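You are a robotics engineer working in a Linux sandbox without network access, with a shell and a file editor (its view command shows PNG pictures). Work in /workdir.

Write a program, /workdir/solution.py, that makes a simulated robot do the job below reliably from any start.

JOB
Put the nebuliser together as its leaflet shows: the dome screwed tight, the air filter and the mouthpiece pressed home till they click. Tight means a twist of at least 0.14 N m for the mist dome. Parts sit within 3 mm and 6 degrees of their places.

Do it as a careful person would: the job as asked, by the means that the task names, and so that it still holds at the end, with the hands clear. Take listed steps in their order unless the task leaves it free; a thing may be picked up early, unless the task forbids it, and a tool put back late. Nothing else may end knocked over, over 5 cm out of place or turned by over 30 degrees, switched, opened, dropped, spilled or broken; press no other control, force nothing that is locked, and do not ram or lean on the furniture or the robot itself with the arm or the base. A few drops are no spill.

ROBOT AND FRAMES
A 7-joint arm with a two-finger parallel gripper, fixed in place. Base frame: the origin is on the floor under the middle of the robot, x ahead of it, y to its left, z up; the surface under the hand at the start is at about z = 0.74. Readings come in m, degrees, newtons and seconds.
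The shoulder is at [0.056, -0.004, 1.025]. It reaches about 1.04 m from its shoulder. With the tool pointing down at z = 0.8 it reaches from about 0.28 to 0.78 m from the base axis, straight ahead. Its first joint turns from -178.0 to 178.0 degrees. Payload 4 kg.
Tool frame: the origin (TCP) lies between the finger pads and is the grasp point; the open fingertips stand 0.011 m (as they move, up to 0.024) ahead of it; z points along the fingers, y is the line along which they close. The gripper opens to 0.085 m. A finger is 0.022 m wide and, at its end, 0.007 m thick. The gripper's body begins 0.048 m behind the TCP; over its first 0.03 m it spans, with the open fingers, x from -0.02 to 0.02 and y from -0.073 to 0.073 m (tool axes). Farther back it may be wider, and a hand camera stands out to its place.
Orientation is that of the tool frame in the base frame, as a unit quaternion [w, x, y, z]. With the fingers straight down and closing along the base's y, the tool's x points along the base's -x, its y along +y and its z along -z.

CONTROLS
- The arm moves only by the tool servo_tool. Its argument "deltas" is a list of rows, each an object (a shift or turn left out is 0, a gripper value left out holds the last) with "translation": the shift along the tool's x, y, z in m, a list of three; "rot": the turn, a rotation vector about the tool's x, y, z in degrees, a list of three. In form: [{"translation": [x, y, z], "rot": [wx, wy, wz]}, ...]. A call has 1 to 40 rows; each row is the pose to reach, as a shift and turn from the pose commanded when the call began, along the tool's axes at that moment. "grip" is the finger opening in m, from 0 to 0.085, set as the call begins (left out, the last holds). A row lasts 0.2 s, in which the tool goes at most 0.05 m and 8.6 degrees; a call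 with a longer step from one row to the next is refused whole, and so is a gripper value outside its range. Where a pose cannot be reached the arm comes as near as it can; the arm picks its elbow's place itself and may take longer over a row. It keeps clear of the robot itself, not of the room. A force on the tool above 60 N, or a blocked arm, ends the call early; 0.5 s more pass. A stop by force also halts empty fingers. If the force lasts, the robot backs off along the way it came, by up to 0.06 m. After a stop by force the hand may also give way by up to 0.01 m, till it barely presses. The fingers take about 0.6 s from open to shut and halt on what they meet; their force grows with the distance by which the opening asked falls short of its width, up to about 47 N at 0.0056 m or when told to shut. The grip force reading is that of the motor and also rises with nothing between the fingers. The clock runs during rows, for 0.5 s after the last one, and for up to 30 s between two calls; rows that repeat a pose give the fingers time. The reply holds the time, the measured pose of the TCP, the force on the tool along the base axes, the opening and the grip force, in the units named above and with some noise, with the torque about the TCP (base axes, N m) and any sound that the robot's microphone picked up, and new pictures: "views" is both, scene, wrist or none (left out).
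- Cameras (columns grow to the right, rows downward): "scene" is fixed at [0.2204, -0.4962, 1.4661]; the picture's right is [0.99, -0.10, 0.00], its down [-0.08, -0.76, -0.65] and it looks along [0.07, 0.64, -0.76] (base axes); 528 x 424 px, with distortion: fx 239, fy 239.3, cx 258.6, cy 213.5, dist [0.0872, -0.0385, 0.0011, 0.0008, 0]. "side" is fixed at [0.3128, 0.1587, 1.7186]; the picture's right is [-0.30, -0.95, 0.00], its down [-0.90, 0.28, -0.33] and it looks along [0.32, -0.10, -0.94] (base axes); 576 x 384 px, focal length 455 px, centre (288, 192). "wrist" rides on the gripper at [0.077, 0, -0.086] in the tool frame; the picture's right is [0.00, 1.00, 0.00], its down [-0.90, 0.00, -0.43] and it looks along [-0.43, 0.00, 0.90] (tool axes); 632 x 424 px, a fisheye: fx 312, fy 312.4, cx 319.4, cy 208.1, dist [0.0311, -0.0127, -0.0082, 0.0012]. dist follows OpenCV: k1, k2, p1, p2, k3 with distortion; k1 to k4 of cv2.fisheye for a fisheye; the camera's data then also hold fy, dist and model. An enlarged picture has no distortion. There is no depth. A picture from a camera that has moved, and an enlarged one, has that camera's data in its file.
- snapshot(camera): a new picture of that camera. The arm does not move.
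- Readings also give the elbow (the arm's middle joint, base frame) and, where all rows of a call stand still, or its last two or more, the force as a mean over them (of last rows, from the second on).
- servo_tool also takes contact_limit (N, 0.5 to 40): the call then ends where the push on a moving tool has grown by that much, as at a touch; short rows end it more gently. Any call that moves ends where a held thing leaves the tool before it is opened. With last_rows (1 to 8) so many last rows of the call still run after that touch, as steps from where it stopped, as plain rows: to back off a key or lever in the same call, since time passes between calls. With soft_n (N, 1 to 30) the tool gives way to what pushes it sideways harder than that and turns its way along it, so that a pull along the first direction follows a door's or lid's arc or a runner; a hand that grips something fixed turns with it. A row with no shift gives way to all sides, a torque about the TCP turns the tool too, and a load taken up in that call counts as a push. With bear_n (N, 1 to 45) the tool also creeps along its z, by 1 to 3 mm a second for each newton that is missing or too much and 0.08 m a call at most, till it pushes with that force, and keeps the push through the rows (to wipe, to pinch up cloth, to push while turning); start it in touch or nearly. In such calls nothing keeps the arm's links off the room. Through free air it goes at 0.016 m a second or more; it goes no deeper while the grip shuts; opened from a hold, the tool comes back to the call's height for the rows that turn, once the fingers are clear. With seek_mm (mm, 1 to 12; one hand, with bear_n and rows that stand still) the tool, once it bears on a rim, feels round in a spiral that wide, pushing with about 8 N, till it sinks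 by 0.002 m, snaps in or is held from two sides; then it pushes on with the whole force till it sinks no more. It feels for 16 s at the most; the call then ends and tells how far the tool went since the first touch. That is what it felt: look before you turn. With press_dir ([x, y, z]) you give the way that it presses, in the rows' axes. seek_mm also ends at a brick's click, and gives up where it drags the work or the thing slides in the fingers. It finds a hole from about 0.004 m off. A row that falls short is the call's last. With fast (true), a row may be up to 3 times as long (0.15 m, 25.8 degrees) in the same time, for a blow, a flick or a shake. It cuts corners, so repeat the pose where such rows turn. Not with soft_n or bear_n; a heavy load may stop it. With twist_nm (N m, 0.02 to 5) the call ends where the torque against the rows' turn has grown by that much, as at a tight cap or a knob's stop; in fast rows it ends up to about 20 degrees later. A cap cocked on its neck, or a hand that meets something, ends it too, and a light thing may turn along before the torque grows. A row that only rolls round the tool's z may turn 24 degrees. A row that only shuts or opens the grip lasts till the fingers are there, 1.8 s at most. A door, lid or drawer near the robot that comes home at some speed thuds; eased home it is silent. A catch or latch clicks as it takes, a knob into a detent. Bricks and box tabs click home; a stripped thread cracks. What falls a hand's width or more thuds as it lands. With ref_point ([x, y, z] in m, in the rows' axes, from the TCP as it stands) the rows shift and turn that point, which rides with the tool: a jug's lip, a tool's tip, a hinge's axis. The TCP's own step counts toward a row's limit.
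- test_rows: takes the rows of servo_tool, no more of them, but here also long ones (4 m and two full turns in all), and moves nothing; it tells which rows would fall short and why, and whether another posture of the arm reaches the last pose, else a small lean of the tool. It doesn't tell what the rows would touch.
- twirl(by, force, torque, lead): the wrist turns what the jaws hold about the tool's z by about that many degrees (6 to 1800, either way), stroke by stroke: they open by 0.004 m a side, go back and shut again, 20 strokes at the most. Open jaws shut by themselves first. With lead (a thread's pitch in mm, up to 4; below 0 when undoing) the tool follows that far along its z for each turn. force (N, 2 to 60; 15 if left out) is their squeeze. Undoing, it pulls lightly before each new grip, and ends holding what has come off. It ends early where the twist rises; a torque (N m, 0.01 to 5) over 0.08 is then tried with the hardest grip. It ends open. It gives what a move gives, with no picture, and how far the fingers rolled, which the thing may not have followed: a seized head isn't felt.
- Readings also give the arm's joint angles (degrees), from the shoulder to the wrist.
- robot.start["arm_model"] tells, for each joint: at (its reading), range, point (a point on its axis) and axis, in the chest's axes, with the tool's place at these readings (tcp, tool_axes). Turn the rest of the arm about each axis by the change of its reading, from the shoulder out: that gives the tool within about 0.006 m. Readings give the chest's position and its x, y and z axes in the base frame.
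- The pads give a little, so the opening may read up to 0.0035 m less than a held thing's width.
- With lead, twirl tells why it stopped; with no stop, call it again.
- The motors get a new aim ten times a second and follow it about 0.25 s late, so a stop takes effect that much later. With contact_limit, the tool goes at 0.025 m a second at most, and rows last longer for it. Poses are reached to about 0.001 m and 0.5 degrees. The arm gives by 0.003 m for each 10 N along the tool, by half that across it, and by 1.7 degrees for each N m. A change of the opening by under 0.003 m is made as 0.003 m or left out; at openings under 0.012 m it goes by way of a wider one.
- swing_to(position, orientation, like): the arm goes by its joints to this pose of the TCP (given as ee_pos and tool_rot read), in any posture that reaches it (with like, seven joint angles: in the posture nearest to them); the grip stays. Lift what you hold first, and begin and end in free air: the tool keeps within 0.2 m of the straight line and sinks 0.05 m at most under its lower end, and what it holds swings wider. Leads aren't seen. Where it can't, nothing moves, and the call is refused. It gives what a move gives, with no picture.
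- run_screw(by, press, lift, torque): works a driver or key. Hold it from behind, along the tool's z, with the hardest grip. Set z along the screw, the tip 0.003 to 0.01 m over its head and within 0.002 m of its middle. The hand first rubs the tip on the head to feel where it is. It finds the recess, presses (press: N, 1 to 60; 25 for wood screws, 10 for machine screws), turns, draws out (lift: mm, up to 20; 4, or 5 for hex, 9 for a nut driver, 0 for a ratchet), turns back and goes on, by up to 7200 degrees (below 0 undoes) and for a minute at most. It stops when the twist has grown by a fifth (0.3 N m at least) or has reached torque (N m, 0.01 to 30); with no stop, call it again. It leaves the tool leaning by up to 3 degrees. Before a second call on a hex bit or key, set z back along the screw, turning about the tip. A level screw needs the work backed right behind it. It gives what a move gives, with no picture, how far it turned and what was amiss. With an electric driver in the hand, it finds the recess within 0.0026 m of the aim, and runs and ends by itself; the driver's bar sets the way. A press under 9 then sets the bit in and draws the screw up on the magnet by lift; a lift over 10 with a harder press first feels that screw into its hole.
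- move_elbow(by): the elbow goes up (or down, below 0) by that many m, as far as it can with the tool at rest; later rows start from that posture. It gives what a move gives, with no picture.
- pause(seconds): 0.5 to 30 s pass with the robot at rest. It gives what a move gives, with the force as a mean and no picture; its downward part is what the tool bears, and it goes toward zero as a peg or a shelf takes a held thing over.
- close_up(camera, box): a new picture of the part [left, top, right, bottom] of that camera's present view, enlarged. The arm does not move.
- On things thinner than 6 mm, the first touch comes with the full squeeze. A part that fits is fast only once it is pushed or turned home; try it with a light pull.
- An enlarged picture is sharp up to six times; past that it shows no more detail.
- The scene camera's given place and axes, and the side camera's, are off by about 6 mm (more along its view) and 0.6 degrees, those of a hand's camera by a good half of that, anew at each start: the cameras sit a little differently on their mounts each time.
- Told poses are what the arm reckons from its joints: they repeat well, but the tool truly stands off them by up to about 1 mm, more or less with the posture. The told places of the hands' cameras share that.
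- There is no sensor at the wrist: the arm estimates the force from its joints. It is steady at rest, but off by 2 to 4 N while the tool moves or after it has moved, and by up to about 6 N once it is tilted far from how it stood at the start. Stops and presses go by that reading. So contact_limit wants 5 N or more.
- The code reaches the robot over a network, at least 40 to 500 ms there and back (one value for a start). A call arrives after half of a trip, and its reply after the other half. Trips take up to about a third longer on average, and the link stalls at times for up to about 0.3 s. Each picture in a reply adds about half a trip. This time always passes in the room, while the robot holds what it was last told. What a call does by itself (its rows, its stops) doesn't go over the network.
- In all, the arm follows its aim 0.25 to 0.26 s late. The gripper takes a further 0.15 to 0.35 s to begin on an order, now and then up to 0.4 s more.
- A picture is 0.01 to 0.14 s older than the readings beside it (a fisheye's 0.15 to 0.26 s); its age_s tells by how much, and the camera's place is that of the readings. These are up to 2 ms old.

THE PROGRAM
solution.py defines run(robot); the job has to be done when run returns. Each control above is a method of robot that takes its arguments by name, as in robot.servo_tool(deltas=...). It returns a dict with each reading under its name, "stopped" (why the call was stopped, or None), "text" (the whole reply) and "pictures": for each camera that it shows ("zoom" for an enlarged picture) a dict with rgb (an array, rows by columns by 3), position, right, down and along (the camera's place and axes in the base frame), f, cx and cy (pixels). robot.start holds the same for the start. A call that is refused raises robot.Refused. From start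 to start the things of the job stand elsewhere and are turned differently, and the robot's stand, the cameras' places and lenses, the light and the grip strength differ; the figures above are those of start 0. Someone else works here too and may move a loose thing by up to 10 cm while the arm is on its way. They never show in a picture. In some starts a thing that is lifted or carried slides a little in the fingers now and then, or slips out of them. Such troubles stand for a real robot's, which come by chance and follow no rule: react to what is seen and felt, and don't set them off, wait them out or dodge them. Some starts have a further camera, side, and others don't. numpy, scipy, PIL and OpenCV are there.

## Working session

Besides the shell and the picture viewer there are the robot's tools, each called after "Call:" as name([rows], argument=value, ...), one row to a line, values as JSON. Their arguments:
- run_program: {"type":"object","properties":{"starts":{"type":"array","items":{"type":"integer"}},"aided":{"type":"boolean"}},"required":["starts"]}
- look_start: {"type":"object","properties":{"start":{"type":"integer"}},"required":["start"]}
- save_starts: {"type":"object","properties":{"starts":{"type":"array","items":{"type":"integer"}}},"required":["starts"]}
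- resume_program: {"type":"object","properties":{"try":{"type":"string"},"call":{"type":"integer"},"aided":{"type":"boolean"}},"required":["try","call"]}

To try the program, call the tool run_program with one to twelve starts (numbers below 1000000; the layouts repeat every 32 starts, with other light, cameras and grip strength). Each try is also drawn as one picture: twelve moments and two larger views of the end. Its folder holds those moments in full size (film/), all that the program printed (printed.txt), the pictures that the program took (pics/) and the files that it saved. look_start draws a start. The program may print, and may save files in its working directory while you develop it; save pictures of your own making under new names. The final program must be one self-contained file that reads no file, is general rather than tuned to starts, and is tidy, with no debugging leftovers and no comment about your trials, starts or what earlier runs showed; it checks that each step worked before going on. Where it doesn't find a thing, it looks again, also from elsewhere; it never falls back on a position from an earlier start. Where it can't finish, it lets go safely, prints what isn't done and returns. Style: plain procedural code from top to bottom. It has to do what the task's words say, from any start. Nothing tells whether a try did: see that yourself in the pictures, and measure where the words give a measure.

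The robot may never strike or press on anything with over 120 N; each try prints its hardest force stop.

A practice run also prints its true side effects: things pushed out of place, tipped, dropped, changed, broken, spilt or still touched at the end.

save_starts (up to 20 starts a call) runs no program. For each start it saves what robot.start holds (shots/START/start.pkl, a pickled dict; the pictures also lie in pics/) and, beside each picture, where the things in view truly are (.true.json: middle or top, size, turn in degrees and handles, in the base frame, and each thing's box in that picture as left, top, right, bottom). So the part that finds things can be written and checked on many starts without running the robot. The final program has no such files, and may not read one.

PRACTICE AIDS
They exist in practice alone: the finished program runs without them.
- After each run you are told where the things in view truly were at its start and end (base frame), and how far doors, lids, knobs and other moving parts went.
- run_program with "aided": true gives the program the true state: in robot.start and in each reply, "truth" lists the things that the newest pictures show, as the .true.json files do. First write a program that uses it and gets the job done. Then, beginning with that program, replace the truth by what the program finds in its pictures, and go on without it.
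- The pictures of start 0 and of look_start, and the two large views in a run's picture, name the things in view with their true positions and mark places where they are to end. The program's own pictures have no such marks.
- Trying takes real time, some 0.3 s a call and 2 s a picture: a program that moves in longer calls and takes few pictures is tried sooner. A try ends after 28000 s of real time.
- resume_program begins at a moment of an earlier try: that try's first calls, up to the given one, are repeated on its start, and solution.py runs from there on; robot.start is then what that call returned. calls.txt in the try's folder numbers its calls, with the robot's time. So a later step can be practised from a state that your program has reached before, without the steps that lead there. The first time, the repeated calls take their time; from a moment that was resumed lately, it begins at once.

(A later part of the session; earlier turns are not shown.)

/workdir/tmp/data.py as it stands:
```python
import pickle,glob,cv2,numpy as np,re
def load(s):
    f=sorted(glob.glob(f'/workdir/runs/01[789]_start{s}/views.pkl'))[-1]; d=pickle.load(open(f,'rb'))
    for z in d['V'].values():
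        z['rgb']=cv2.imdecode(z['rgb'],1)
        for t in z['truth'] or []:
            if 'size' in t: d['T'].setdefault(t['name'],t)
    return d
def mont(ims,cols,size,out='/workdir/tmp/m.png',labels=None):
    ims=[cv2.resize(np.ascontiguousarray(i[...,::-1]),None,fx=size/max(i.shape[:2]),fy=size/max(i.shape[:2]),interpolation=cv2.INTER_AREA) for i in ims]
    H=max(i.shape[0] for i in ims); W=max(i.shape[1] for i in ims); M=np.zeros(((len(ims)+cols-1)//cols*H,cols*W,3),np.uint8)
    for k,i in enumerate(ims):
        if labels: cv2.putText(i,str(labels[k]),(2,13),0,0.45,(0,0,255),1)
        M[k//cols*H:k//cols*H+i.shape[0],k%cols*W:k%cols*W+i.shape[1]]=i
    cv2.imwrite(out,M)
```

```bash
cd /workdir; cat src/d_arm.py
```

```text
# ---------------------------------------------------------------- the arm

HOME = shift((0.43, 0, 1.08)) @ turn(Y * -20) @ DOWN
HOME_JOINTS = [0, 0, 0, 100, 0, 60, 0]


def note(reply):
    """Keep what a reply tells about the arm."""
    tool = shift(reply["ee_pos"])
    tool[:3, :3] = Rotation.from_quat(np.roll(reply["tool_rot"], -1)).as_matrix()
    world.update(tool=tool, opening=reply["width"], elbow=reply["elbow"], joints=reply["joint angles"])
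    return reply


def rows_to(tools):
    steps = inverse(world["tool"]) @ np.array(tools)
    return [{"translation": step[:3, 3].tolist(), "rot": turn_of(step).tolist()} for step in steps]


def between(start, end, step):
    """Poses on the straight way from start to end, the end included."""
    move, twist = end[:3, 3] - start[:3, 3], turn_of(inverse(start) @ end)
    count = int(max(np.linalg.norm(move) / step, np.linalg.norm(twist) / 7)) + 1
    return [shift(move * share) @ start @ turn(twist * share) for share in np.arange(1, count + 1) / count]


def follow(robot, path, step=0.035, **options):
    """Move through the poses of a path and come to rest. Tells why it stopped short, if it did."""
    tools = [tool for start, end in zip([world["tool"], *path], path) for tool in between(start, end, step)]
    while tools:
        count = 16 if len(tools) > 19 else 19
        batch, tools = tools[:count], tools[count:]
        batch += [] if tools else batch[-1:] * 3
        batch = between(world["tool"], batch[0], 0.045)[:-1] + batch
        reply = note(robot.servo_tool(deltas=rows_to(batch), **options))
        if reply["stopped"]:
            return reply["stopped"]
    return None


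def in_reach(robot, path):
    picked = np.linspace(0, len(path) - 1, min(len(path), 40)).round().astype(int)
    return "would fall short" not in robot.test_rows(deltas=rows_to(np.array(path)[picked]))


def distance_to(tool):
    return np.linalg.norm(tool[:3, 3] - world["tool"][:3, 3])


def travel(robot, end, load=np.zeros((0, 3))):
    """Go to a pose by way of free air, keeping the elbow up. True if the tool got there."""
    if world["joints"][1] < -12 or abs(world["joints"][2]) > 85:
        swing_home(robot)
    path = route(world["tool"], end, world["opening"], load)
    for leg in np.array_split(path[1:-1], len(path) // 16 + 1):
        if follow(robot, leg):
            return False
        sag = arm_at(world["tool"])[1][2] - world["elbow"][2]
        if sag > 0.06:
            note(robot.move_elbow(by=min(sag - 0.01, 0.3)))
    if distance_to(end) > 2 * MM:
        follow(robot, [end], 0.01, contact_limit=12)
    return distance_to(end) < 6 * MM


def creep(robot, end, limit):
    """Go straight to a pose, slowly at the last, unless the tool touches something first."""
    near = shift((world["tool"] - end)[:3, 3] * 14 * MM / max(distance_to(end), 14 * MM)) @ end
    return follow(robot, between(world["tool"], near, 5 * MM) + between(near, end, 1.5 * MM), contact_limit=limit)


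def set_fingers(robot, opening):
    note(robot.servo_tool(deltas=[{}], grip=float(np.clip(opening, 0, 0.085))))
    return note(robot.servo_tool(deltas=[{}, {}]))["width"]


def swing_home(robot):
    """Rise, then take the posture that all plans start from."""
    above = world["tool"].copy()
    above[2, 3] = max(above[2, 3], 1.12)
    follow(robot, [above])
    orientation = np.roll(Rotation.from_matrix(HOME[:3, :3]).as_quat(), 1)
    note(robot.swing_to(position=HOME[:3, 3].tolist(), orientation=orientation.tolist(), like=HOME_JOINTS))


def close_up(robot, box):
    picture = robot.close_up(camera="wrist", box=[int(edge) for edge in box])["pictures"]["zoom"]
    view = make_view(picture, world["tool"][:3, 3], world["opening"])
    world["tool"] = view["tool"]
    return view


def look_at(robot, spot, radius):
    """A close-up that shows everything within radius of a spot."""
    lens = world["lens"]
    seen = place(inverse(world["tool"] @ world["mount"]), spot)
    pixel = (lens["cx"], lens["cy"]) + lens["f"] * np.radians(angle(seen, Z)) * unit(seen[:2])
    half = np.clip(lens["f"] * radius / np.linalg.norm(seen), 53, 180)
    pixel = np.clip(pixel, half, np.array(lens["rgb"].shape[1::-1]) - half)
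    return close_up(robot, [*(pixel - half), *(pixel + half)])


# ---------------------------------------------------------------- finding things

SURVEYS = [[(x, y, 20) for x, y in ((0.43, 0), (0.43, -0.28), (0.63, -0.28), (0.63, 0), (0.63, 0.28), (0.43, 0.28))],
           [(x, y, 12) for x, y in ((0.48, 0.13), (0.45, 0.38), (0.62, 0.36), (0.68, 0.13), (0.68, -0.13),
                                    (0.62, -0.36), (0.45, -0.38), (0.48, -0.13))]]


def overhead(x, y, tilt, height=1.08):
    return shift((x, y, height)) @ turn(Y * -tilt) @ DOWN


def middle_of(name, pose):
    return place(pose, SHAPES[name]["middle"])


def set_pose(name, pose):
    """Record where a thing is; what is fitted to the nebuliser goes along with it."""
    if SHAPES[name]["round"] and abs(pose[2, 2]) < 0.99:
        up = pose[2, :3]
        pose = pose @ turn(Z * np.degrees(np.arctan2(up[1], up[0])))
    world["poses"][name] = pose
    if name == "nebuliser":
        world["poses"].update({part: seat_of(part) for part in world["fitted"]})


def get_ready(robot):
    """Calibrate the hand camera on the fingers and find the leaflet, which stands in the way."""
    world.update(poses={}, fitted=[], held=None, mount=MOUNT, lens=robot.start["pictures"]["wrist"])
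    note(robot.start)
    swing_home(robot)
    follow(robot, [overhead(0.43, 0, 57)], grip=0.085)
    back_of_table = close_up(robot, [150, 0, 490, 340])
    follow(robot, [HOME, overhead(0.66, 0.15, 38, 1.06)])
    pads = [close_up(robot, [130, 220, 260, 390]), close_up(robot, [380, 220, 510, 390])]
    set_fingers(robot, 0.04)
    calibrate(pads + [close_up(robot, [220, 180, 420, 380])])
    set_fingers(robot, 0.085)
    set_pose("leaflet", search_leaflet(back_of_table)[1])


def survey(robot, stations):
    """Pictures of the whole table from above."""
    swing_home(robot)
    views = []
    for station in stations:
        follow(robot, [overhead(*station)])
        views.append(close_up(robot, [195, 0, 445, 250]))
    light = np.concatenate([view["light"][::8, ::8].reshape(-1, 3) for view in views])
    world["grey"] = np.median(light[light[:, 1] > np.median(light[:, 1])], 0)
    world["plain"] = plain_table(views)
    return views


def sightings(views, name):
    """The likeliest few places of a thing in survey views, as (score, pose), best first."""
    found = []
    for view in views:
        lens = camera(view)
        ray = lens[:3, :3] @ np.r_[(np.array(view["light"].shape[1::-1]) / 2 - view["centre"]) / view["f"], 1]
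        found += search([view], name, lens[:3, 3] + ray * (TABLE - lens[2, 3]) / ray[2], 0.2, TABLE, False)
        if name != "nebuliser" and "nebuliser" in world["poses"] and "surveyed" in world:
            found += search([view], name, world["poses"]["nebuliser"][:3, 3], 0.1, TABLE + 0.07, False)
    apart = []
    for rating, pose in best_first(found):
        if all(np.linalg.norm(middle_of(name, pose) - middle_of(name, other)) > 0.04 for _, other in apart):
            apart.append((rating, pose))
    return [(rating, pose) for rating, pose in apart[:3] if rating > 0.3]


def floor_under(name, pose):
    """The height of the table or of the nebuliser's top if the thing rests there, else None."""
    lowest = place(pose, SHAPES[name]["hull"])[:, 2].min()
    return next((floor for floor in (TABLE, TABLE + 0.07) if abs(lowest - floor) < 3 * MM), None)


def register(views):
    """Correct the nebuliser's pose from views of it. Gives those that show it where it
    should be, each shifted so that it agrees with the corrected pose."""
    thing, before = SHAPES["nebuliser"], world["poses"]["nebuliser"]
    fits = [(view, fit([view], thing, before, (3, 3, 1.5, 0.2, 0.2, 3), 5 * MM)) for view in views]
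    fits = [(view, seen) for view, seen in fits if agreement(view, thing, seen) > 0.3]
    if fits:
        mean = np.mean([seen for _, seen in fits], 0)
        heading = np.degrees(np.arctan2(mean[1, 0], mean[0, 0]))
        set_pose("nebuliser", shift((*mean[:2, 3], TABLE)) @ turn(Z * heading))
    return [dict(view, tool=world["poses"]["nebuliser"] @ inverse(seen) @ view["tool"]) for view, seen in fits]


def inspect(robot, name, pose):
    """Look from two sides where a thing should be, and record its pose if it is there."""
    thing, spot, views = SHAPES[name], middle_of(name, pose), []
    if name == "nebuliser":
        spot = spot + Z * 0.03
    map_heights()
    load = load_of(*world["held"][:2]) if world["held"] else np.zeros((0, 3))
    for _ in range(2):
        for tool in viewpoints(spot, views):
            if in_reach(robot, route(world["tool"], tool, world["opening"], load)) and travel(robot, tool, load):
                views.append(look_at(robot, spot, thing["size"] + 0.03))
                break
    if name != "nebuliser" and spot[2] > TABLE + 0.06:
        views = register(views)
    if not views:
        return False
    found = search(views, name, spot, 0.04, floor_under(name, pose) or TABLE)
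    if name != "nebuliser":
        loose = fit(views, thing, pose, (5, 5, 5, 10, 10, 10), 4 * MM)
        found.append((score(views, name, loose) - 0.05, loose))
    rating, pose = best_first(found)[0]
    if rating > 0.45:
        set_pose(name, pose)
    return rating > 0.45


def find_all(robot, stations):
    """Survey the table for all loose things; doubtful sightings get a closer look."""
    views = survey(robot, stations)
    names = [name for name in SHAPES if name not in ["leaflet", *world["fitted"]]
             and not (world["held"] and name == world["held"][0])]
    doubtful = {}
    for name in names:
        found = sightings(views, name)
        if found:
            set_pose(name, found[0][1])
        if found and found[0][0] < 0.7:
            doubtful[name] = found
    world["surveyed"] = True
    for name, found in doubtful.items():
        any(inspect(robot, name, pose) for _, pose in found)


def locate(robot, name):
    """Look where a thing was last seen, then over the whole table, then so from elsewhere."""
    for stations in SURVEYS + [None]:
        if name in world["poses"] and inspect(robot, name, world["poses"][name]):
            return True
        if stations:
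            find_all(robot, stations)
    return False
```

```bash
cd /workdir; cat src/e_job.py; cat src/z_dev.py
```

```text
# ---------------------------------------------------------------- the job

# In the leaflet's order. For each part: where its foot comes on the nebuliser, how high
# above that foot the fingers must stay, how far short of its seat it stops under a light
# touch, and how much less than its width the fingers are told.
PARTS = {
    "air filter": {"seat": PORT + Z * 56 * MM, "rim": 14 * MM, "short": 6 * MM, "squeeze": 8 * MM},
    "medicine cup": {"seat": COLLAR + Z * 56 * MM, "rim": 28 * MM, "short": 3 * MM, "squeeze": 3 * MM},
    "mist baffle": {"seat": COLLAR + Z * 89 * MM, "rim": 9 * MM, "short": 3 * MM, "squeeze": 8 * MM},
    "mist dome": {"seat": COLLAR + Z * 71 * MM, "rim": 10 * MM, "short": 9 * MM, "squeeze": 6 * MM},
    "mouthpiece": {"seat": COLLAR + Z * 136 * MM, "rim": 2 * MM, "short": 14.5 * MM, "squeeze": 8 * MM},
}
CLICKING = ("air filter", "mouthpiece")
LOOSE = ("medicine cup", "mist baffle")


def seat_of(name):
    return world["poses"]["nebuliser"] @ shift(PARTS[name]["seat"])


def off_seat(name):
    """How far a part is from its seat: sideways, upward, and in degrees."""
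    offset = inverse(seat_of(name)) @ world["poses"][name]
    twist = angle(offset[:3, 2], Z) if SHAPES[name]["round"] else np.linalg.norm(turn_of(offset))
    moved = middle_of(name, offset) - SHAPES[name]["middle"]
    return np.linalg.norm(moved[:2]), moved[2], twist


def aims_for(name):
    """Where to bring a part: its seat, else upright on the table, else on its side there."""
    seat = seat_of(name)
    poses = np.array([seat @ turn(Z * heading) for heading in range(0, 360, 15 if SHAPES[name]["round"] else 360)])
    yield {"poses": poses, "costs": np.zeros(len(poses)), "floor": seat[2, 3] + PARTS[name]["rim"],
           "steepest": 23, "home": True}
    yield from table_aims(name)


def table_aims(name):
    for up in SHAPES[name]["rests"]:
        aim = table_aim(name, up)
        if up[2] > -0.9 and len(aim["poses"]):
            yield aim


def choose_move(robot, name, aims):
    """The best grasp that serves the first aim that can be served, as (grasp, width, gap)."""
    pose = world["poses"][name]
    map_heights(name)
    for aim in aims:
        tried = []
        for _, grasp, width, end in moves(name, pose, aim):
            tool, back = pose @ grasp, way_back(name, grasp, width)
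            if any(np.abs(tool - a).max() + np.abs(end @ grasp - b).max() < 0.4 for a, b in tried):
                continue
            tried.append((tool, end @ grasp))
            gap = GAPS[min(tightness(tool[None], width, back)[0], 1)]
            path = [*route(world["tool"], tool @ shift(-Z * back), width + 2 * gap),
                    *route(tool, end @ grasp, width, load_of(name, grasp))]
            if in_reach(robot, path):
                return grasp, width, gap
            if len(tried) > 10:
                break
    return None


def reach_for(robot, name, grasp, width, gap):
    """Bring the open fingers round a part, after a last look at it from just before them."""
    thing, pose = SHAPES[name], world["poses"][name]
    back = shift(-Z * way_back(name, grasp, width))
    map_heights()
    set_fingers(robot, width + 2 * gap)
    if not travel(robot, pose @ grasp @ back):
        return False
    view = look_at(robot, middle_of(name, pose), thing["size"] + 0.01)
    lean = 1e-4 if abs(pose[2, 2]) > 0.9999 else 1.5
    pose = fit([view], thing, pose, (2, 2, 1, lean, lean, 2), floor=floor_under(name, pose))
    if agreement(view, thing, pose) < 0.4:
        return False
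    world["poses"][name] = pose
    follow(robot, [pose @ grasp @ back])
    for _ in range(2):
        creep(robot, pose @ grasp, 8)
        if distance_to(pose @ grasp) < 2 * MM:
            return True
    follow(robot, [pose @ grasp @ back])
    return False


def let_go(robot, name, grasp, width, gap):
    set_fingers(robot, width + 2 * gap)
    world["held"] = None
    world["poses"][name] = world["tool"] @ inverse(grasp)
    away = world["tool"] @ shift(-Z * way_back(name, grasp, width))
    follow(robot, [away], 0.015)


def holding(width):
    return width - 6 * MM < world["opening"] < width + 3 * MM


def pick_up(robot, name, grasp, width, gap):
    """Gives "held", "missed", or "fast" for a part that does not come with a light pull."""
    if not reach_for(robot, name, grasp, width, gap):
        return "missed"
    set_fingers(robot, width - PARTS[name]["squeeze"])
    if not holding(width):
        let_go(robot, name, grasp, width, gap)
        return "missed"
    start = world["tool"]
    if follow(robot, [shift(Z * 16 * MM) @ start], 2 * MM, contact_limit=8) and holding(width):
        follow(robot, [start], 2 * MM)
        let_go(robot, name, grasp, width, gap)
        return "fast"
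    world["held"] = (name, grasp, width, gap, world["poses"].pop(name))
    return "held"


def see_in_hand(view, name, grasp):
    """The grasp as the picture shows it, or None if the part is not between the fingers."""
    thing, tool, soft = SHAPES[name], view["tool"], softened(view, 1.5)
    slides = grid(span(-14, 14, 0.7), [0], span(-10, 20, 0.7))
    pad = shift(Z * (fingertips(view["opening"]) - 12 * MM))
    starts = []
    for lean in range(-45, 46, 3):
        pose = tool @ pad @ turn(Y * lean) @ inverse(pad) @ inverse(grasp)
        doubt = 0.003 * np.linalg.norm(slides, axis=1) + 0.002 * abs(lean)
        votes = votes_for(soft, thing, pose, slides * MM @ tool[:3, :3].T) - doubt
        best = votes.argmax()
        starts.append((votes[best], doubt[best], shift(tool[:3, :3] @ slides[best] * MM) @ pose))
    found = []
    for _, doubt, pose in [(0, 0, tool @ inverse(grasp))] + best_first(starts)[:8]:
        pose = fit([view], thing, pose, (2, 0.3, 2, 0.7, 3, 0.7), 1.5 * MM, axes=tool[:3, :3])
        found.append((agreement(view, thing, pose) - doubt, pose))
    rating, pose = best_first(found)[0]
    return inverse(pose) @ tool if rating > 0.3 else None


def choose_end(robot, name, grasp, width, aims):
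    """For the part as it is held, the best pose at the first aim that can be served."""
    for aim in aims:
        tool = aim["poses"][0] @ grasp
        if tilt_of(tool) > aim["steepest"] + 6 or place(tool, fingers(width, 0))[:, 2].min() < aim["floor"] - MM:
            continue
        for _, _, end, gap in placings(name, aim, [(0, grasp)], width)[:8]:
            if in_reach(robot, route(world["tool"], end @ grasp, width, load_of(name, grasp))):
                return end, gap, aim["home"]
    return None


def press_home(robot, name, grasp):
    """Push straight down, harder step by step, till the part clicks. Then ease off."""
    start = world["tool"][2, 3]
    rest = note(robot.pause(seconds=0.5))["mean force"][2]
    asked, clicked, force = 0, False, 0
    while not clicked and force < 46 and asked < 0.06:
        rows = rows_to([shift(-Z * share * 3 * MM) @ world["tool"] for share in (0.5, 1, 1, 1)])
        reply = note(robot.servo_tool(deltas=rows))
        asked += 3 * MM
        clicked, force = "snap" in reply["text"], reply["ft_force"][2] - rest
    follow(robot, [shift(Z * max(asked - start + world["tool"][2, 3], 0)) @ world["tool"]], 5 * MM)
    return clicked


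def lower(robot, tool, short):
    """Lower the held part to this pose of the tool. False if it touches down so much too soon."""
    follow(robot, [shift(Z * (world["tool"] - tool)[2, 3]) @ tool])
    for _ in range(2):
        creep(robot, shift(-Z * 2 * MM) @ tool, 6)
        if world["tool"][2, 3] < tool[2, 3] + short:
            return True
    return False


def put_down(robot):
    """Lower what is held till it touches something, and let go."""
    name, grasp, width, gap, _ = world["held"]
    height = place(world["tool"], np.r_[load_of(name, grasp), fingers(width, 0)])[:, 2].min() - TABLE
    lower(robot, shift(-Z * height) @ world["tool"], 3 * MM)
    let_go(robot, name, grasp, width, gap)


def deliver(robot, aims_of):
    """Carry the held part to the first aim that can be served, put it there and let go.
    True if it clicked home."""
    name, grasp, width, gap, origin = world["held"]
    for attempt in range(8):
        map_heights()
        choice = choose_end(robot, name, grasp, width, aims_of(name) if attempt < 5 else table_aims(name))
        end, gap, home = choice or (origin, gap, False)
        load = load_of(name, grasp)
        arrived = travel(robot, raised([end @ grasp], width, load)[0], load)
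        if not holding(width):
            break
        if not arrived:
            continue
        spot = (middle_of(name, end) + middle_of(name, world["tool"] @ inverse(grasp))) / 2
        view = look_at(robot, spot, 0.09 if home else 0.06)
        seen = see_in_hand(view, name, grasp)
        if seen is None:
            aims_of = table_aims
            if home:
                continue
            break
        slid = np.linalg.norm(turn_of(inverse(grasp) @ seen)) > 5 or np.abs(seen - grasp)[:3, 3].max() > 5 * MM
        grasp = seen
        world["held"] = (name, grasp, width, gap, origin)
        if slid:
            continue
        if home:
            on_nebuliser = inverse(world["poses"]["nebuliser"]) @ end
            world["poses"][name] = view["tool"] @ inverse(grasp)
            registered = register([view])
            del world["poses"][name]
            if not registered:
                aims_of = aims_of if locate(robot, "nebuliser") else table_aims
                continue
            end = view["tool"] @ inverse(registered[0]["tool"]) @ world["poses"]["nebuliser"] @ on_nebuliser
        if lower(robot, end @ grasp, PARTS[name]["short"] if home else 3 * MM) and holding(width):
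            clicked = home and name in CLICKING and press_home(robot, name, grasp)
            let_go(robot, name, grasp, width, gap)
            return clicked
        follow(robot, [shift(Z * 0.03) @ world["tool"]], 0.01)
    if holding(width):
        put_down(robot)
    else:
        world["held"] = None
        world["poses"][name] = resting(SHAPES[name], Z, 0, world["tool"][:3, 3], TABLE)
    return False


def roll(robot):
    """Turn the tool clockwise by a degree and give the twist that the wrist reads."""
    return note(robot.servo_tool(deltas=[{"rot": [0, 0, 1]}] * 3))["moment"][2]


def screw_dome(robot):
    """Screw the dome down from where it rests on the collar. True once it is tight, which
    shows in the twist at the wrist, or in the heavy nebuliser turning along."""
    name, width = "mist dome", 58.6 * MM
    before = world["poses"]["nebuliser"]
    world["poses"][name] = seat_of(name) @ shift(Z * off_seat(name)[1])
    spins = np.array([shift(Z * 0.04) @ turn(Z * spin) @ DOWN for spin in range(0, 360, 15)])
    grasp = spins[awkwardness(world["poses"][name] @ spins).argmin()]
    if not reach_for(robot, name, grasp, width, 6 * MM):
        return False
    note(robot.twirl(by=1000, force=15, torque=0.2, lead=3))
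    idle = max([roll(robot) for _ in range(4)])
    set_fingers(robot, width - 8 * MM)
    twists = []
    while len(twists) < 13 and sum(twist > 0.25 for twist in twists[-2:]) < 2:
        twists.append(roll(robot) - idle)
    print("twists", idle, np.round(twists, 2).tolist())
    let_go(robot, name, inverse(seat_of(name)) @ world["tool"], width, 6 * MM)
    turned = locate(robot, "nebuliser") and turn_of(inverse(before) @ world["poses"]["nebuliser"])[2] < -3
    world["poses"][name] = seat_of(name)
    return min(twists[-2:]) > 0.25 or turned


def fit_part(robot, name):
    """Bring one part to its seat, by way of the table where one grasp will not do."""
    fast = False
    for _ in range(12):
        if not locate(robot, name):
            return False
        aside, above, twist = off_seat(name)
        if aside < 3 * MM and abs(above) < 3 * MM and twist < 6 and (fast or name in LOOSE):
            return True
        if name == "mist dome" and aside < 5 * MM and above < 10 * MM and twist < 6:
            fast = screw_dome(robot)
            continue
        move = choose_move(robot, name, aims_for(name))
        if move is None:
            return False
        outcome = pick_up(robot, name, *move)
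        fast = deliver(robot, aims_for) if outcome == "held" else outcome == "fast"
    return False


def assemble(robot):
    get_ready(robot)
    find_all(robot, SURVEYS[0])
    if locate(robot, "nebuliser"):
        for name in PARTS:
            if not fit_part(robot, name):
                break
            world["fitted"].append(name)
    swing_home(robot)


def run(robot):
    try:
        assemble(robot)
    except robot.Refused as refusal:
        print("The robot refused a move:", refusal)
        if world["held"]:
            put_down(robot)
    missing = [name for name in PARTS if name not in world["fitted"]]
    print("Not done: " + ", ".join(missing) if missing else "The nebuliser is assembled.")


# ================= DEV WRAPPER =================
import time as _t, pickle as _pk
np.set_printoptions(suppress=True, precision=1, linewidth=200)
_N = {"n": 0, "depth": 0, "truth": None}
_LOG = open("log.txt", "w")
def _p(*a): print(" " * _N["depth"] + " ".join(str(x) for x in a), file=_LOG, flush=True)
def _fmt(v):
    if isinstance(v, np.ndarray) and v.shape == (4, 4):
        return f"<{v[:3,3]*1000} z{np.round(v[:3,2],2).tolist()} x{np.round(v[:3,0],2).tolist()}>"
    if isinstance(v, (tuple, list)): return "(" + ",".join(_fmt(x) for x in v[:5]) + ")"
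    if isinstance(v, (float, np.floating)): return f"{v:.4f}"
    if isinstance(v, (str, bool, int, np.bool_)) or v is None: return str(v)
    return "."
def _wrap(fn):
    f = globals()[fn]
    def g(*a, **k):
        t = _t.process_time(); _p(">", fn, *[x for x in a if isinstance(x, str)]); _N["depth"] += 1
        try: r = f(*a, **k)
        finally: _N["depth"] -= 1
        _p("<", fn, _fmt(r), f"{_t.process_time()-t:.0f}s"); return r
    globals()[fn] = g
for _f in "get_ready find_all inspect choose_move reach_for pick_up choose_end press_home deliver screw_dome fit_part see_in_hand off_seat swing_home".split(): _wrap(_f)
_agreement = agreement
_mv = make_view
def make_view(picture, *a): return dict(_mv(picture, *a), raw=np.log(picture["rgb"].astype(np.float32) + 8))
def _save(view, thing, pose, tag):
    im = np.clip(np.exp(view["light"]) - 8, 0, 255).astype(np.uint8).copy()
    pts = outline(thing, pose, camera(view)[:3, 3])[0]; sh = in_sight(view, thing, pts)
    for u, s in zip(project(view, pts).clip(-999, 9999), sh):
        cv2.circle(im, (int(u[0] * 16), int(u[1] * 16)), 16, (255, 0, 0) if s else (0, 0, 255), -1, cv2.LINE_AA, 4)
    _pk.dump(dict(rgb=cv2.imencode(".png", np.round(np.exp(view.get("raw", view["light"])) - 8).clip(0, 255).astype(np.uint8))[1], world={k: world[k] for k in ("mount", "grey", "poses")}, pose=pose, prior=_N.get("prior"), **{k: view[k] for k in ("tool", "opening", "f", "centre")}), open(f"v{_N['n']+1:03d}.pkl", "wb"))
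    _N["n"] += 1; cv2.imwrite(f"d{_N['n']:03d}_{tag.replace(' ','_')}.jpg", im[..., ::-1])
def agreement(view, thing, pose):
    import sys
    r = _agreement(view, thing, pose); who = sys._getframe(1).f_code.co_name
    if who in ("reach_for",): _save(view, thing, pose, who); _p(who, f"agree {r:.2f} pic {_N['n']}", _fmt(pose))
    return r
_see = see_in_hand
def see_in_hand(view, name, grasp):
    _N["prior"] = grasp; r = _see(view, name, grasp); g = grasp if r is None else r
    _save(view, SHAPES[name], view["tool"] @ inverse(g), "hand")
    d = inverse(g) @ grasp
    _p("hand", f"agree {_agreement(view, SHAPES[name], view['tool'] @ inverse(g)):.2f} pic {_N['n']} moved", (place(inverse(g), SHAPES[name]['middle']) - place(inverse(grasp), SHAPES[name]['middle'])) * 1000, turn_of(d)); return r
_search = search
def search(views, name, centre, radius, floor, thorough=True):
    r = _search(views, name, centre, radius, floor, thorough)
    if thorough: _N["views"] = views; _p("search", f"{r[0][0]:.2f}")
    return r
_inspect = inspect
def inspect(robot, name, pose):
    r = _inspect(robot, name, pose); pose = world["poses"].get(name, pose)
    for v in _N["views"]: _save(v, SHAPES[name], pose, name)
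    _p("seen", name, f"{score(_N['views'], name, pose):.2f} pic {_N['n']}", _fmt(pose), "mid", middle_of(name, pose) * 1000); return r
class _R:
    def __init__(s, r): s.r = r; s.start = r.start; s.Refused = r.Refused; s.n = 0
    def __getattr__(s, k):
        def f(**a):
            r = getattr(s.r, k)(**a); s.n += 1
            if k == "test_rows":
                if "would fall short" in r: _p("! test", str(r["would fall short"])[:160])
            elif "ee_pos" in r and (r.get("stopped") or "heard" in r["text"] or "contact_limit" in a or "short" in r["text"] or k != "servo_tool" or abs(r["ft_force"][2]) > 9) and k != "close_up":
                _p("!", s.n, k, r["ee_pos"], "F", r["ft_force"], "w", r["width"], "q", [round(q) for q in r["joint angles"]], str(r.get("stopped"))[:70], [l for l in r["text"].split("\n") if "heard" in l or "short" in l])
            return r
        return f
_run = run
def run(robot):
    _run(_R(robot))
```

```bash
cd /workdir; ls tmp | head -100; ls runs | tail -20; cat tmp/sub.py tmp/rv.py tmp/lg.sh tmp/vlib.py; cat tmp/t15.py
```

```text
a1.py
cams.pkl
data.py
geo.pkl
geo.py
geo1.py
geo2.py
geo3.py
im0.pkl
im1.pkl
im10.pkl
im11.pkl
im12.pkl
im13.pkl
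im14.pkl
im15.pkl
im16.pkl
im17.pkl
im18.pkl
im19.pkl
im2.pkl
im20.pkl
im21.pkl
im22.pkl
im23.pkl
im24.pkl
im25.pkl
im26.pkl
im27.pkl
im28.pkl
im29.pkl
im3.pkl
im30.pkl
im31.pkl
im4.pkl
im5.pkl
im6.pkl
im7.pkl
im8.pkl
im9.pkl
lay.py
lg.sh
m.png
m2.png
mont.py
mounts.pkl
o0.txt
o1.txt
poses0.pkl
poses1.pkl
poses10.pkl
poses11.pkl
poses12.pkl
poses13.pkl
poses14.pkl
poses15.pkl
poses16.pkl
poses17.pkl
poses18.pkl
poses19.pkl
poses2.pkl
poses20.pkl
poses21.pkl
poses22.pkl
poses23.pkl
poses24.pkl
poses25.pkl
poses26.pkl
poses27.pkl
poses28.pkl
poses29.pkl
poses3.pkl
poses30.pkl
poses31.pkl
poses4.pkl
poses5.pkl
poses6.pkl
poses7.pkl
poses8.pkl
poses9.pkl
rv.py
sol_dev.py
sub.py
t1.py
t10.py
t11.py
t12.py
t13.py
t14.py
t15.py
t16.py
t17.py
t2.py
t3.py
t4.py
t5.py
t6.py
t7.py
t8.py
t9.py
019_start29
019_start30
019_start31
020_start2
021_start2
022_start2
023_start2
024_start2
025_start0
025_start1
025_start10
025_start11
025_start12
025_start3
025_start4
025_start5
025_start6
025_start7
025_start8
025_start9
def sub(f,a,b,n=1):
    f='/workdir/src/'+f; s=open(f).read(); assert a in s,(f,a); open(f,'w').write(s.replace(a,b,n))
def redef(f,name,new):
    import re
    f='/workdir/src/'+f; s=open(f).read(); m=re.search(r'^def '+name+r'\(.*?(?=^\S|\Z)(?<=\n)',s[0:],re.S|re.M)
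    i=s.index('\ndef '+name+'(')+1; j=i+4
    m=re.search(r'\n\n\n\S',s[j:]); j=j+m.start()+1 if m else len(s)
    open(f,'w').write(s[:i]+new.strip('\n')+'\n'+s[j:])
from vlib import *
def rv(run,n):
    d=pickle.load(open(f'/workdir/runs/{run}/v{n:03d}.pkl','rb')); rgb=cv2.imdecode(d['rgb'],1)
    world.update(d['world']); world['fitted']=[]
    v=softened({"light":np.log(rgb.astype(np.float32)+8),**{k:d[k] for k in("tool","opening","f","centre")}},1); v['rgb']=rgb
    return v,d['pose'],d['prior']
def crop(v,thing,pose,im,pad=20):
    u=project(v,place(pose,thing['hull'])); c=(u.min(0)+u.max(0))/2; h=int(np.ptp(u,axis=0).max()/2+pad)
    M=np.float32([[300/h,0,300-c[0]*300/h],[0,300/h,300-c[1]*300/h]]); return cv2.warpAffine(im,M,(600,600),flags=cv2.INTER_CUBIC)
#!/bin/bash
f=/workdir/runs/$1/log.txt; [ -f $f ] || f=/workdir/runs/$1/printed.txt
grep -v "^ *> \|^ *search\|< inspect\|< see_in_hand\|< reach_for True\|swing\|off_seat\|pick_up held\|deliver False" $f | sed -E 's/^ +//; s/ None \[\]//; s/stopped in row ([0-9]+): the force on the tool changed.*/TOUCH\1/; s/servo_tool //; s/ q \[[^]]*\]//; s/ [0-9]+s$//; s/ mid \[.*//; s/^! test row [0-9, ]*\(row [0-9]*: ([^(;]*).*/! test \1/; s/out of reach, approached as far as the arm can/OOR/; s/ \(1 is at the shoulder\)//; s/-0\.0\b/0/g; s/\b0\.0\b/0/g; s/, /,/g' | grep -v "^! [0-9]* \[.*F \[[^]]*\] w [0-9.]*$" | uniq | cut -c1-150
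import sys,time
from data import *
exec(''.join(open(f).read() for f in sorted(glob.glob('/workdir/src/[a-e]_*.py'))))
np.set_printoptions(suppress=True,precision=2,linewidth=220)
NAME={'peg':'drying peg','leaflet':'nebuliser leaflet'}
def mv(z):
    v=make_view(z,z['tp'],z['width']); v['rgb']=z['rgb']; return v
def setup(s,cal=True):
    d=load(s); V={k:mv(z) for k,z in d['V'].items()}
    world.clear(); world.update(mount=MOUNT,table=.74,poses={})
    L=np.concatenate([V[f's{i}']['light'][::8,::8].reshape(-1,3) for i in range(6)]); world['grey']=np.median(L[L[:,1]>np.median(L[:,1])],0)
    world['mount']=pickle.load(open('/workdir/tmp/mounts.pkl','rb'))[s]
    return V,d['T']
def draw(v,thing,pose,im=None,col=(255,0,0)):
    im=v['rgb'].copy() if im is None else im
    for u in project(v,outline(thing,pose,camera(v)[:3,3])[0]).clip(-999,9999): cv2.circle(im,(int(u[0]*16),int(u[1]*16)),18,col,-1,cv2.LINE_AA,4)
    return im
from rv import *
for n,name in ((6,'air filter'),(12,'medicine cup'),(18,'mist baffle'),(24,'mist dome'),(29,'mist dome')):
    th=SHAPES[name]; v,p,prior=rv('022_start2',n); world['poses'].pop(name,None)
    rng=np.random.default_rng(0)
    for k in range(6):
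        pad=shift(Z*.008); e=np.eye(4) if k==0 else shift(rng.uniform(-6,6,3)*(1,0,1)*MM)@pad@turn(Y*rng.uniform(-15,15))@inverse(pad)
        t=time.time(); g=see_in_hand(v,name,prior@e); pose=v['tool']@inverse(g)
        print(n,f"{agreement(v,th,pose):.2f}",(place(inverse(g),th['middle'])-place(inverse(prior),th['middle']))*1000,angle(inverse(g)[:3,2],inverse(prior)[:3,2]).round(1),f'{time.time()-t:.1f}s')
```

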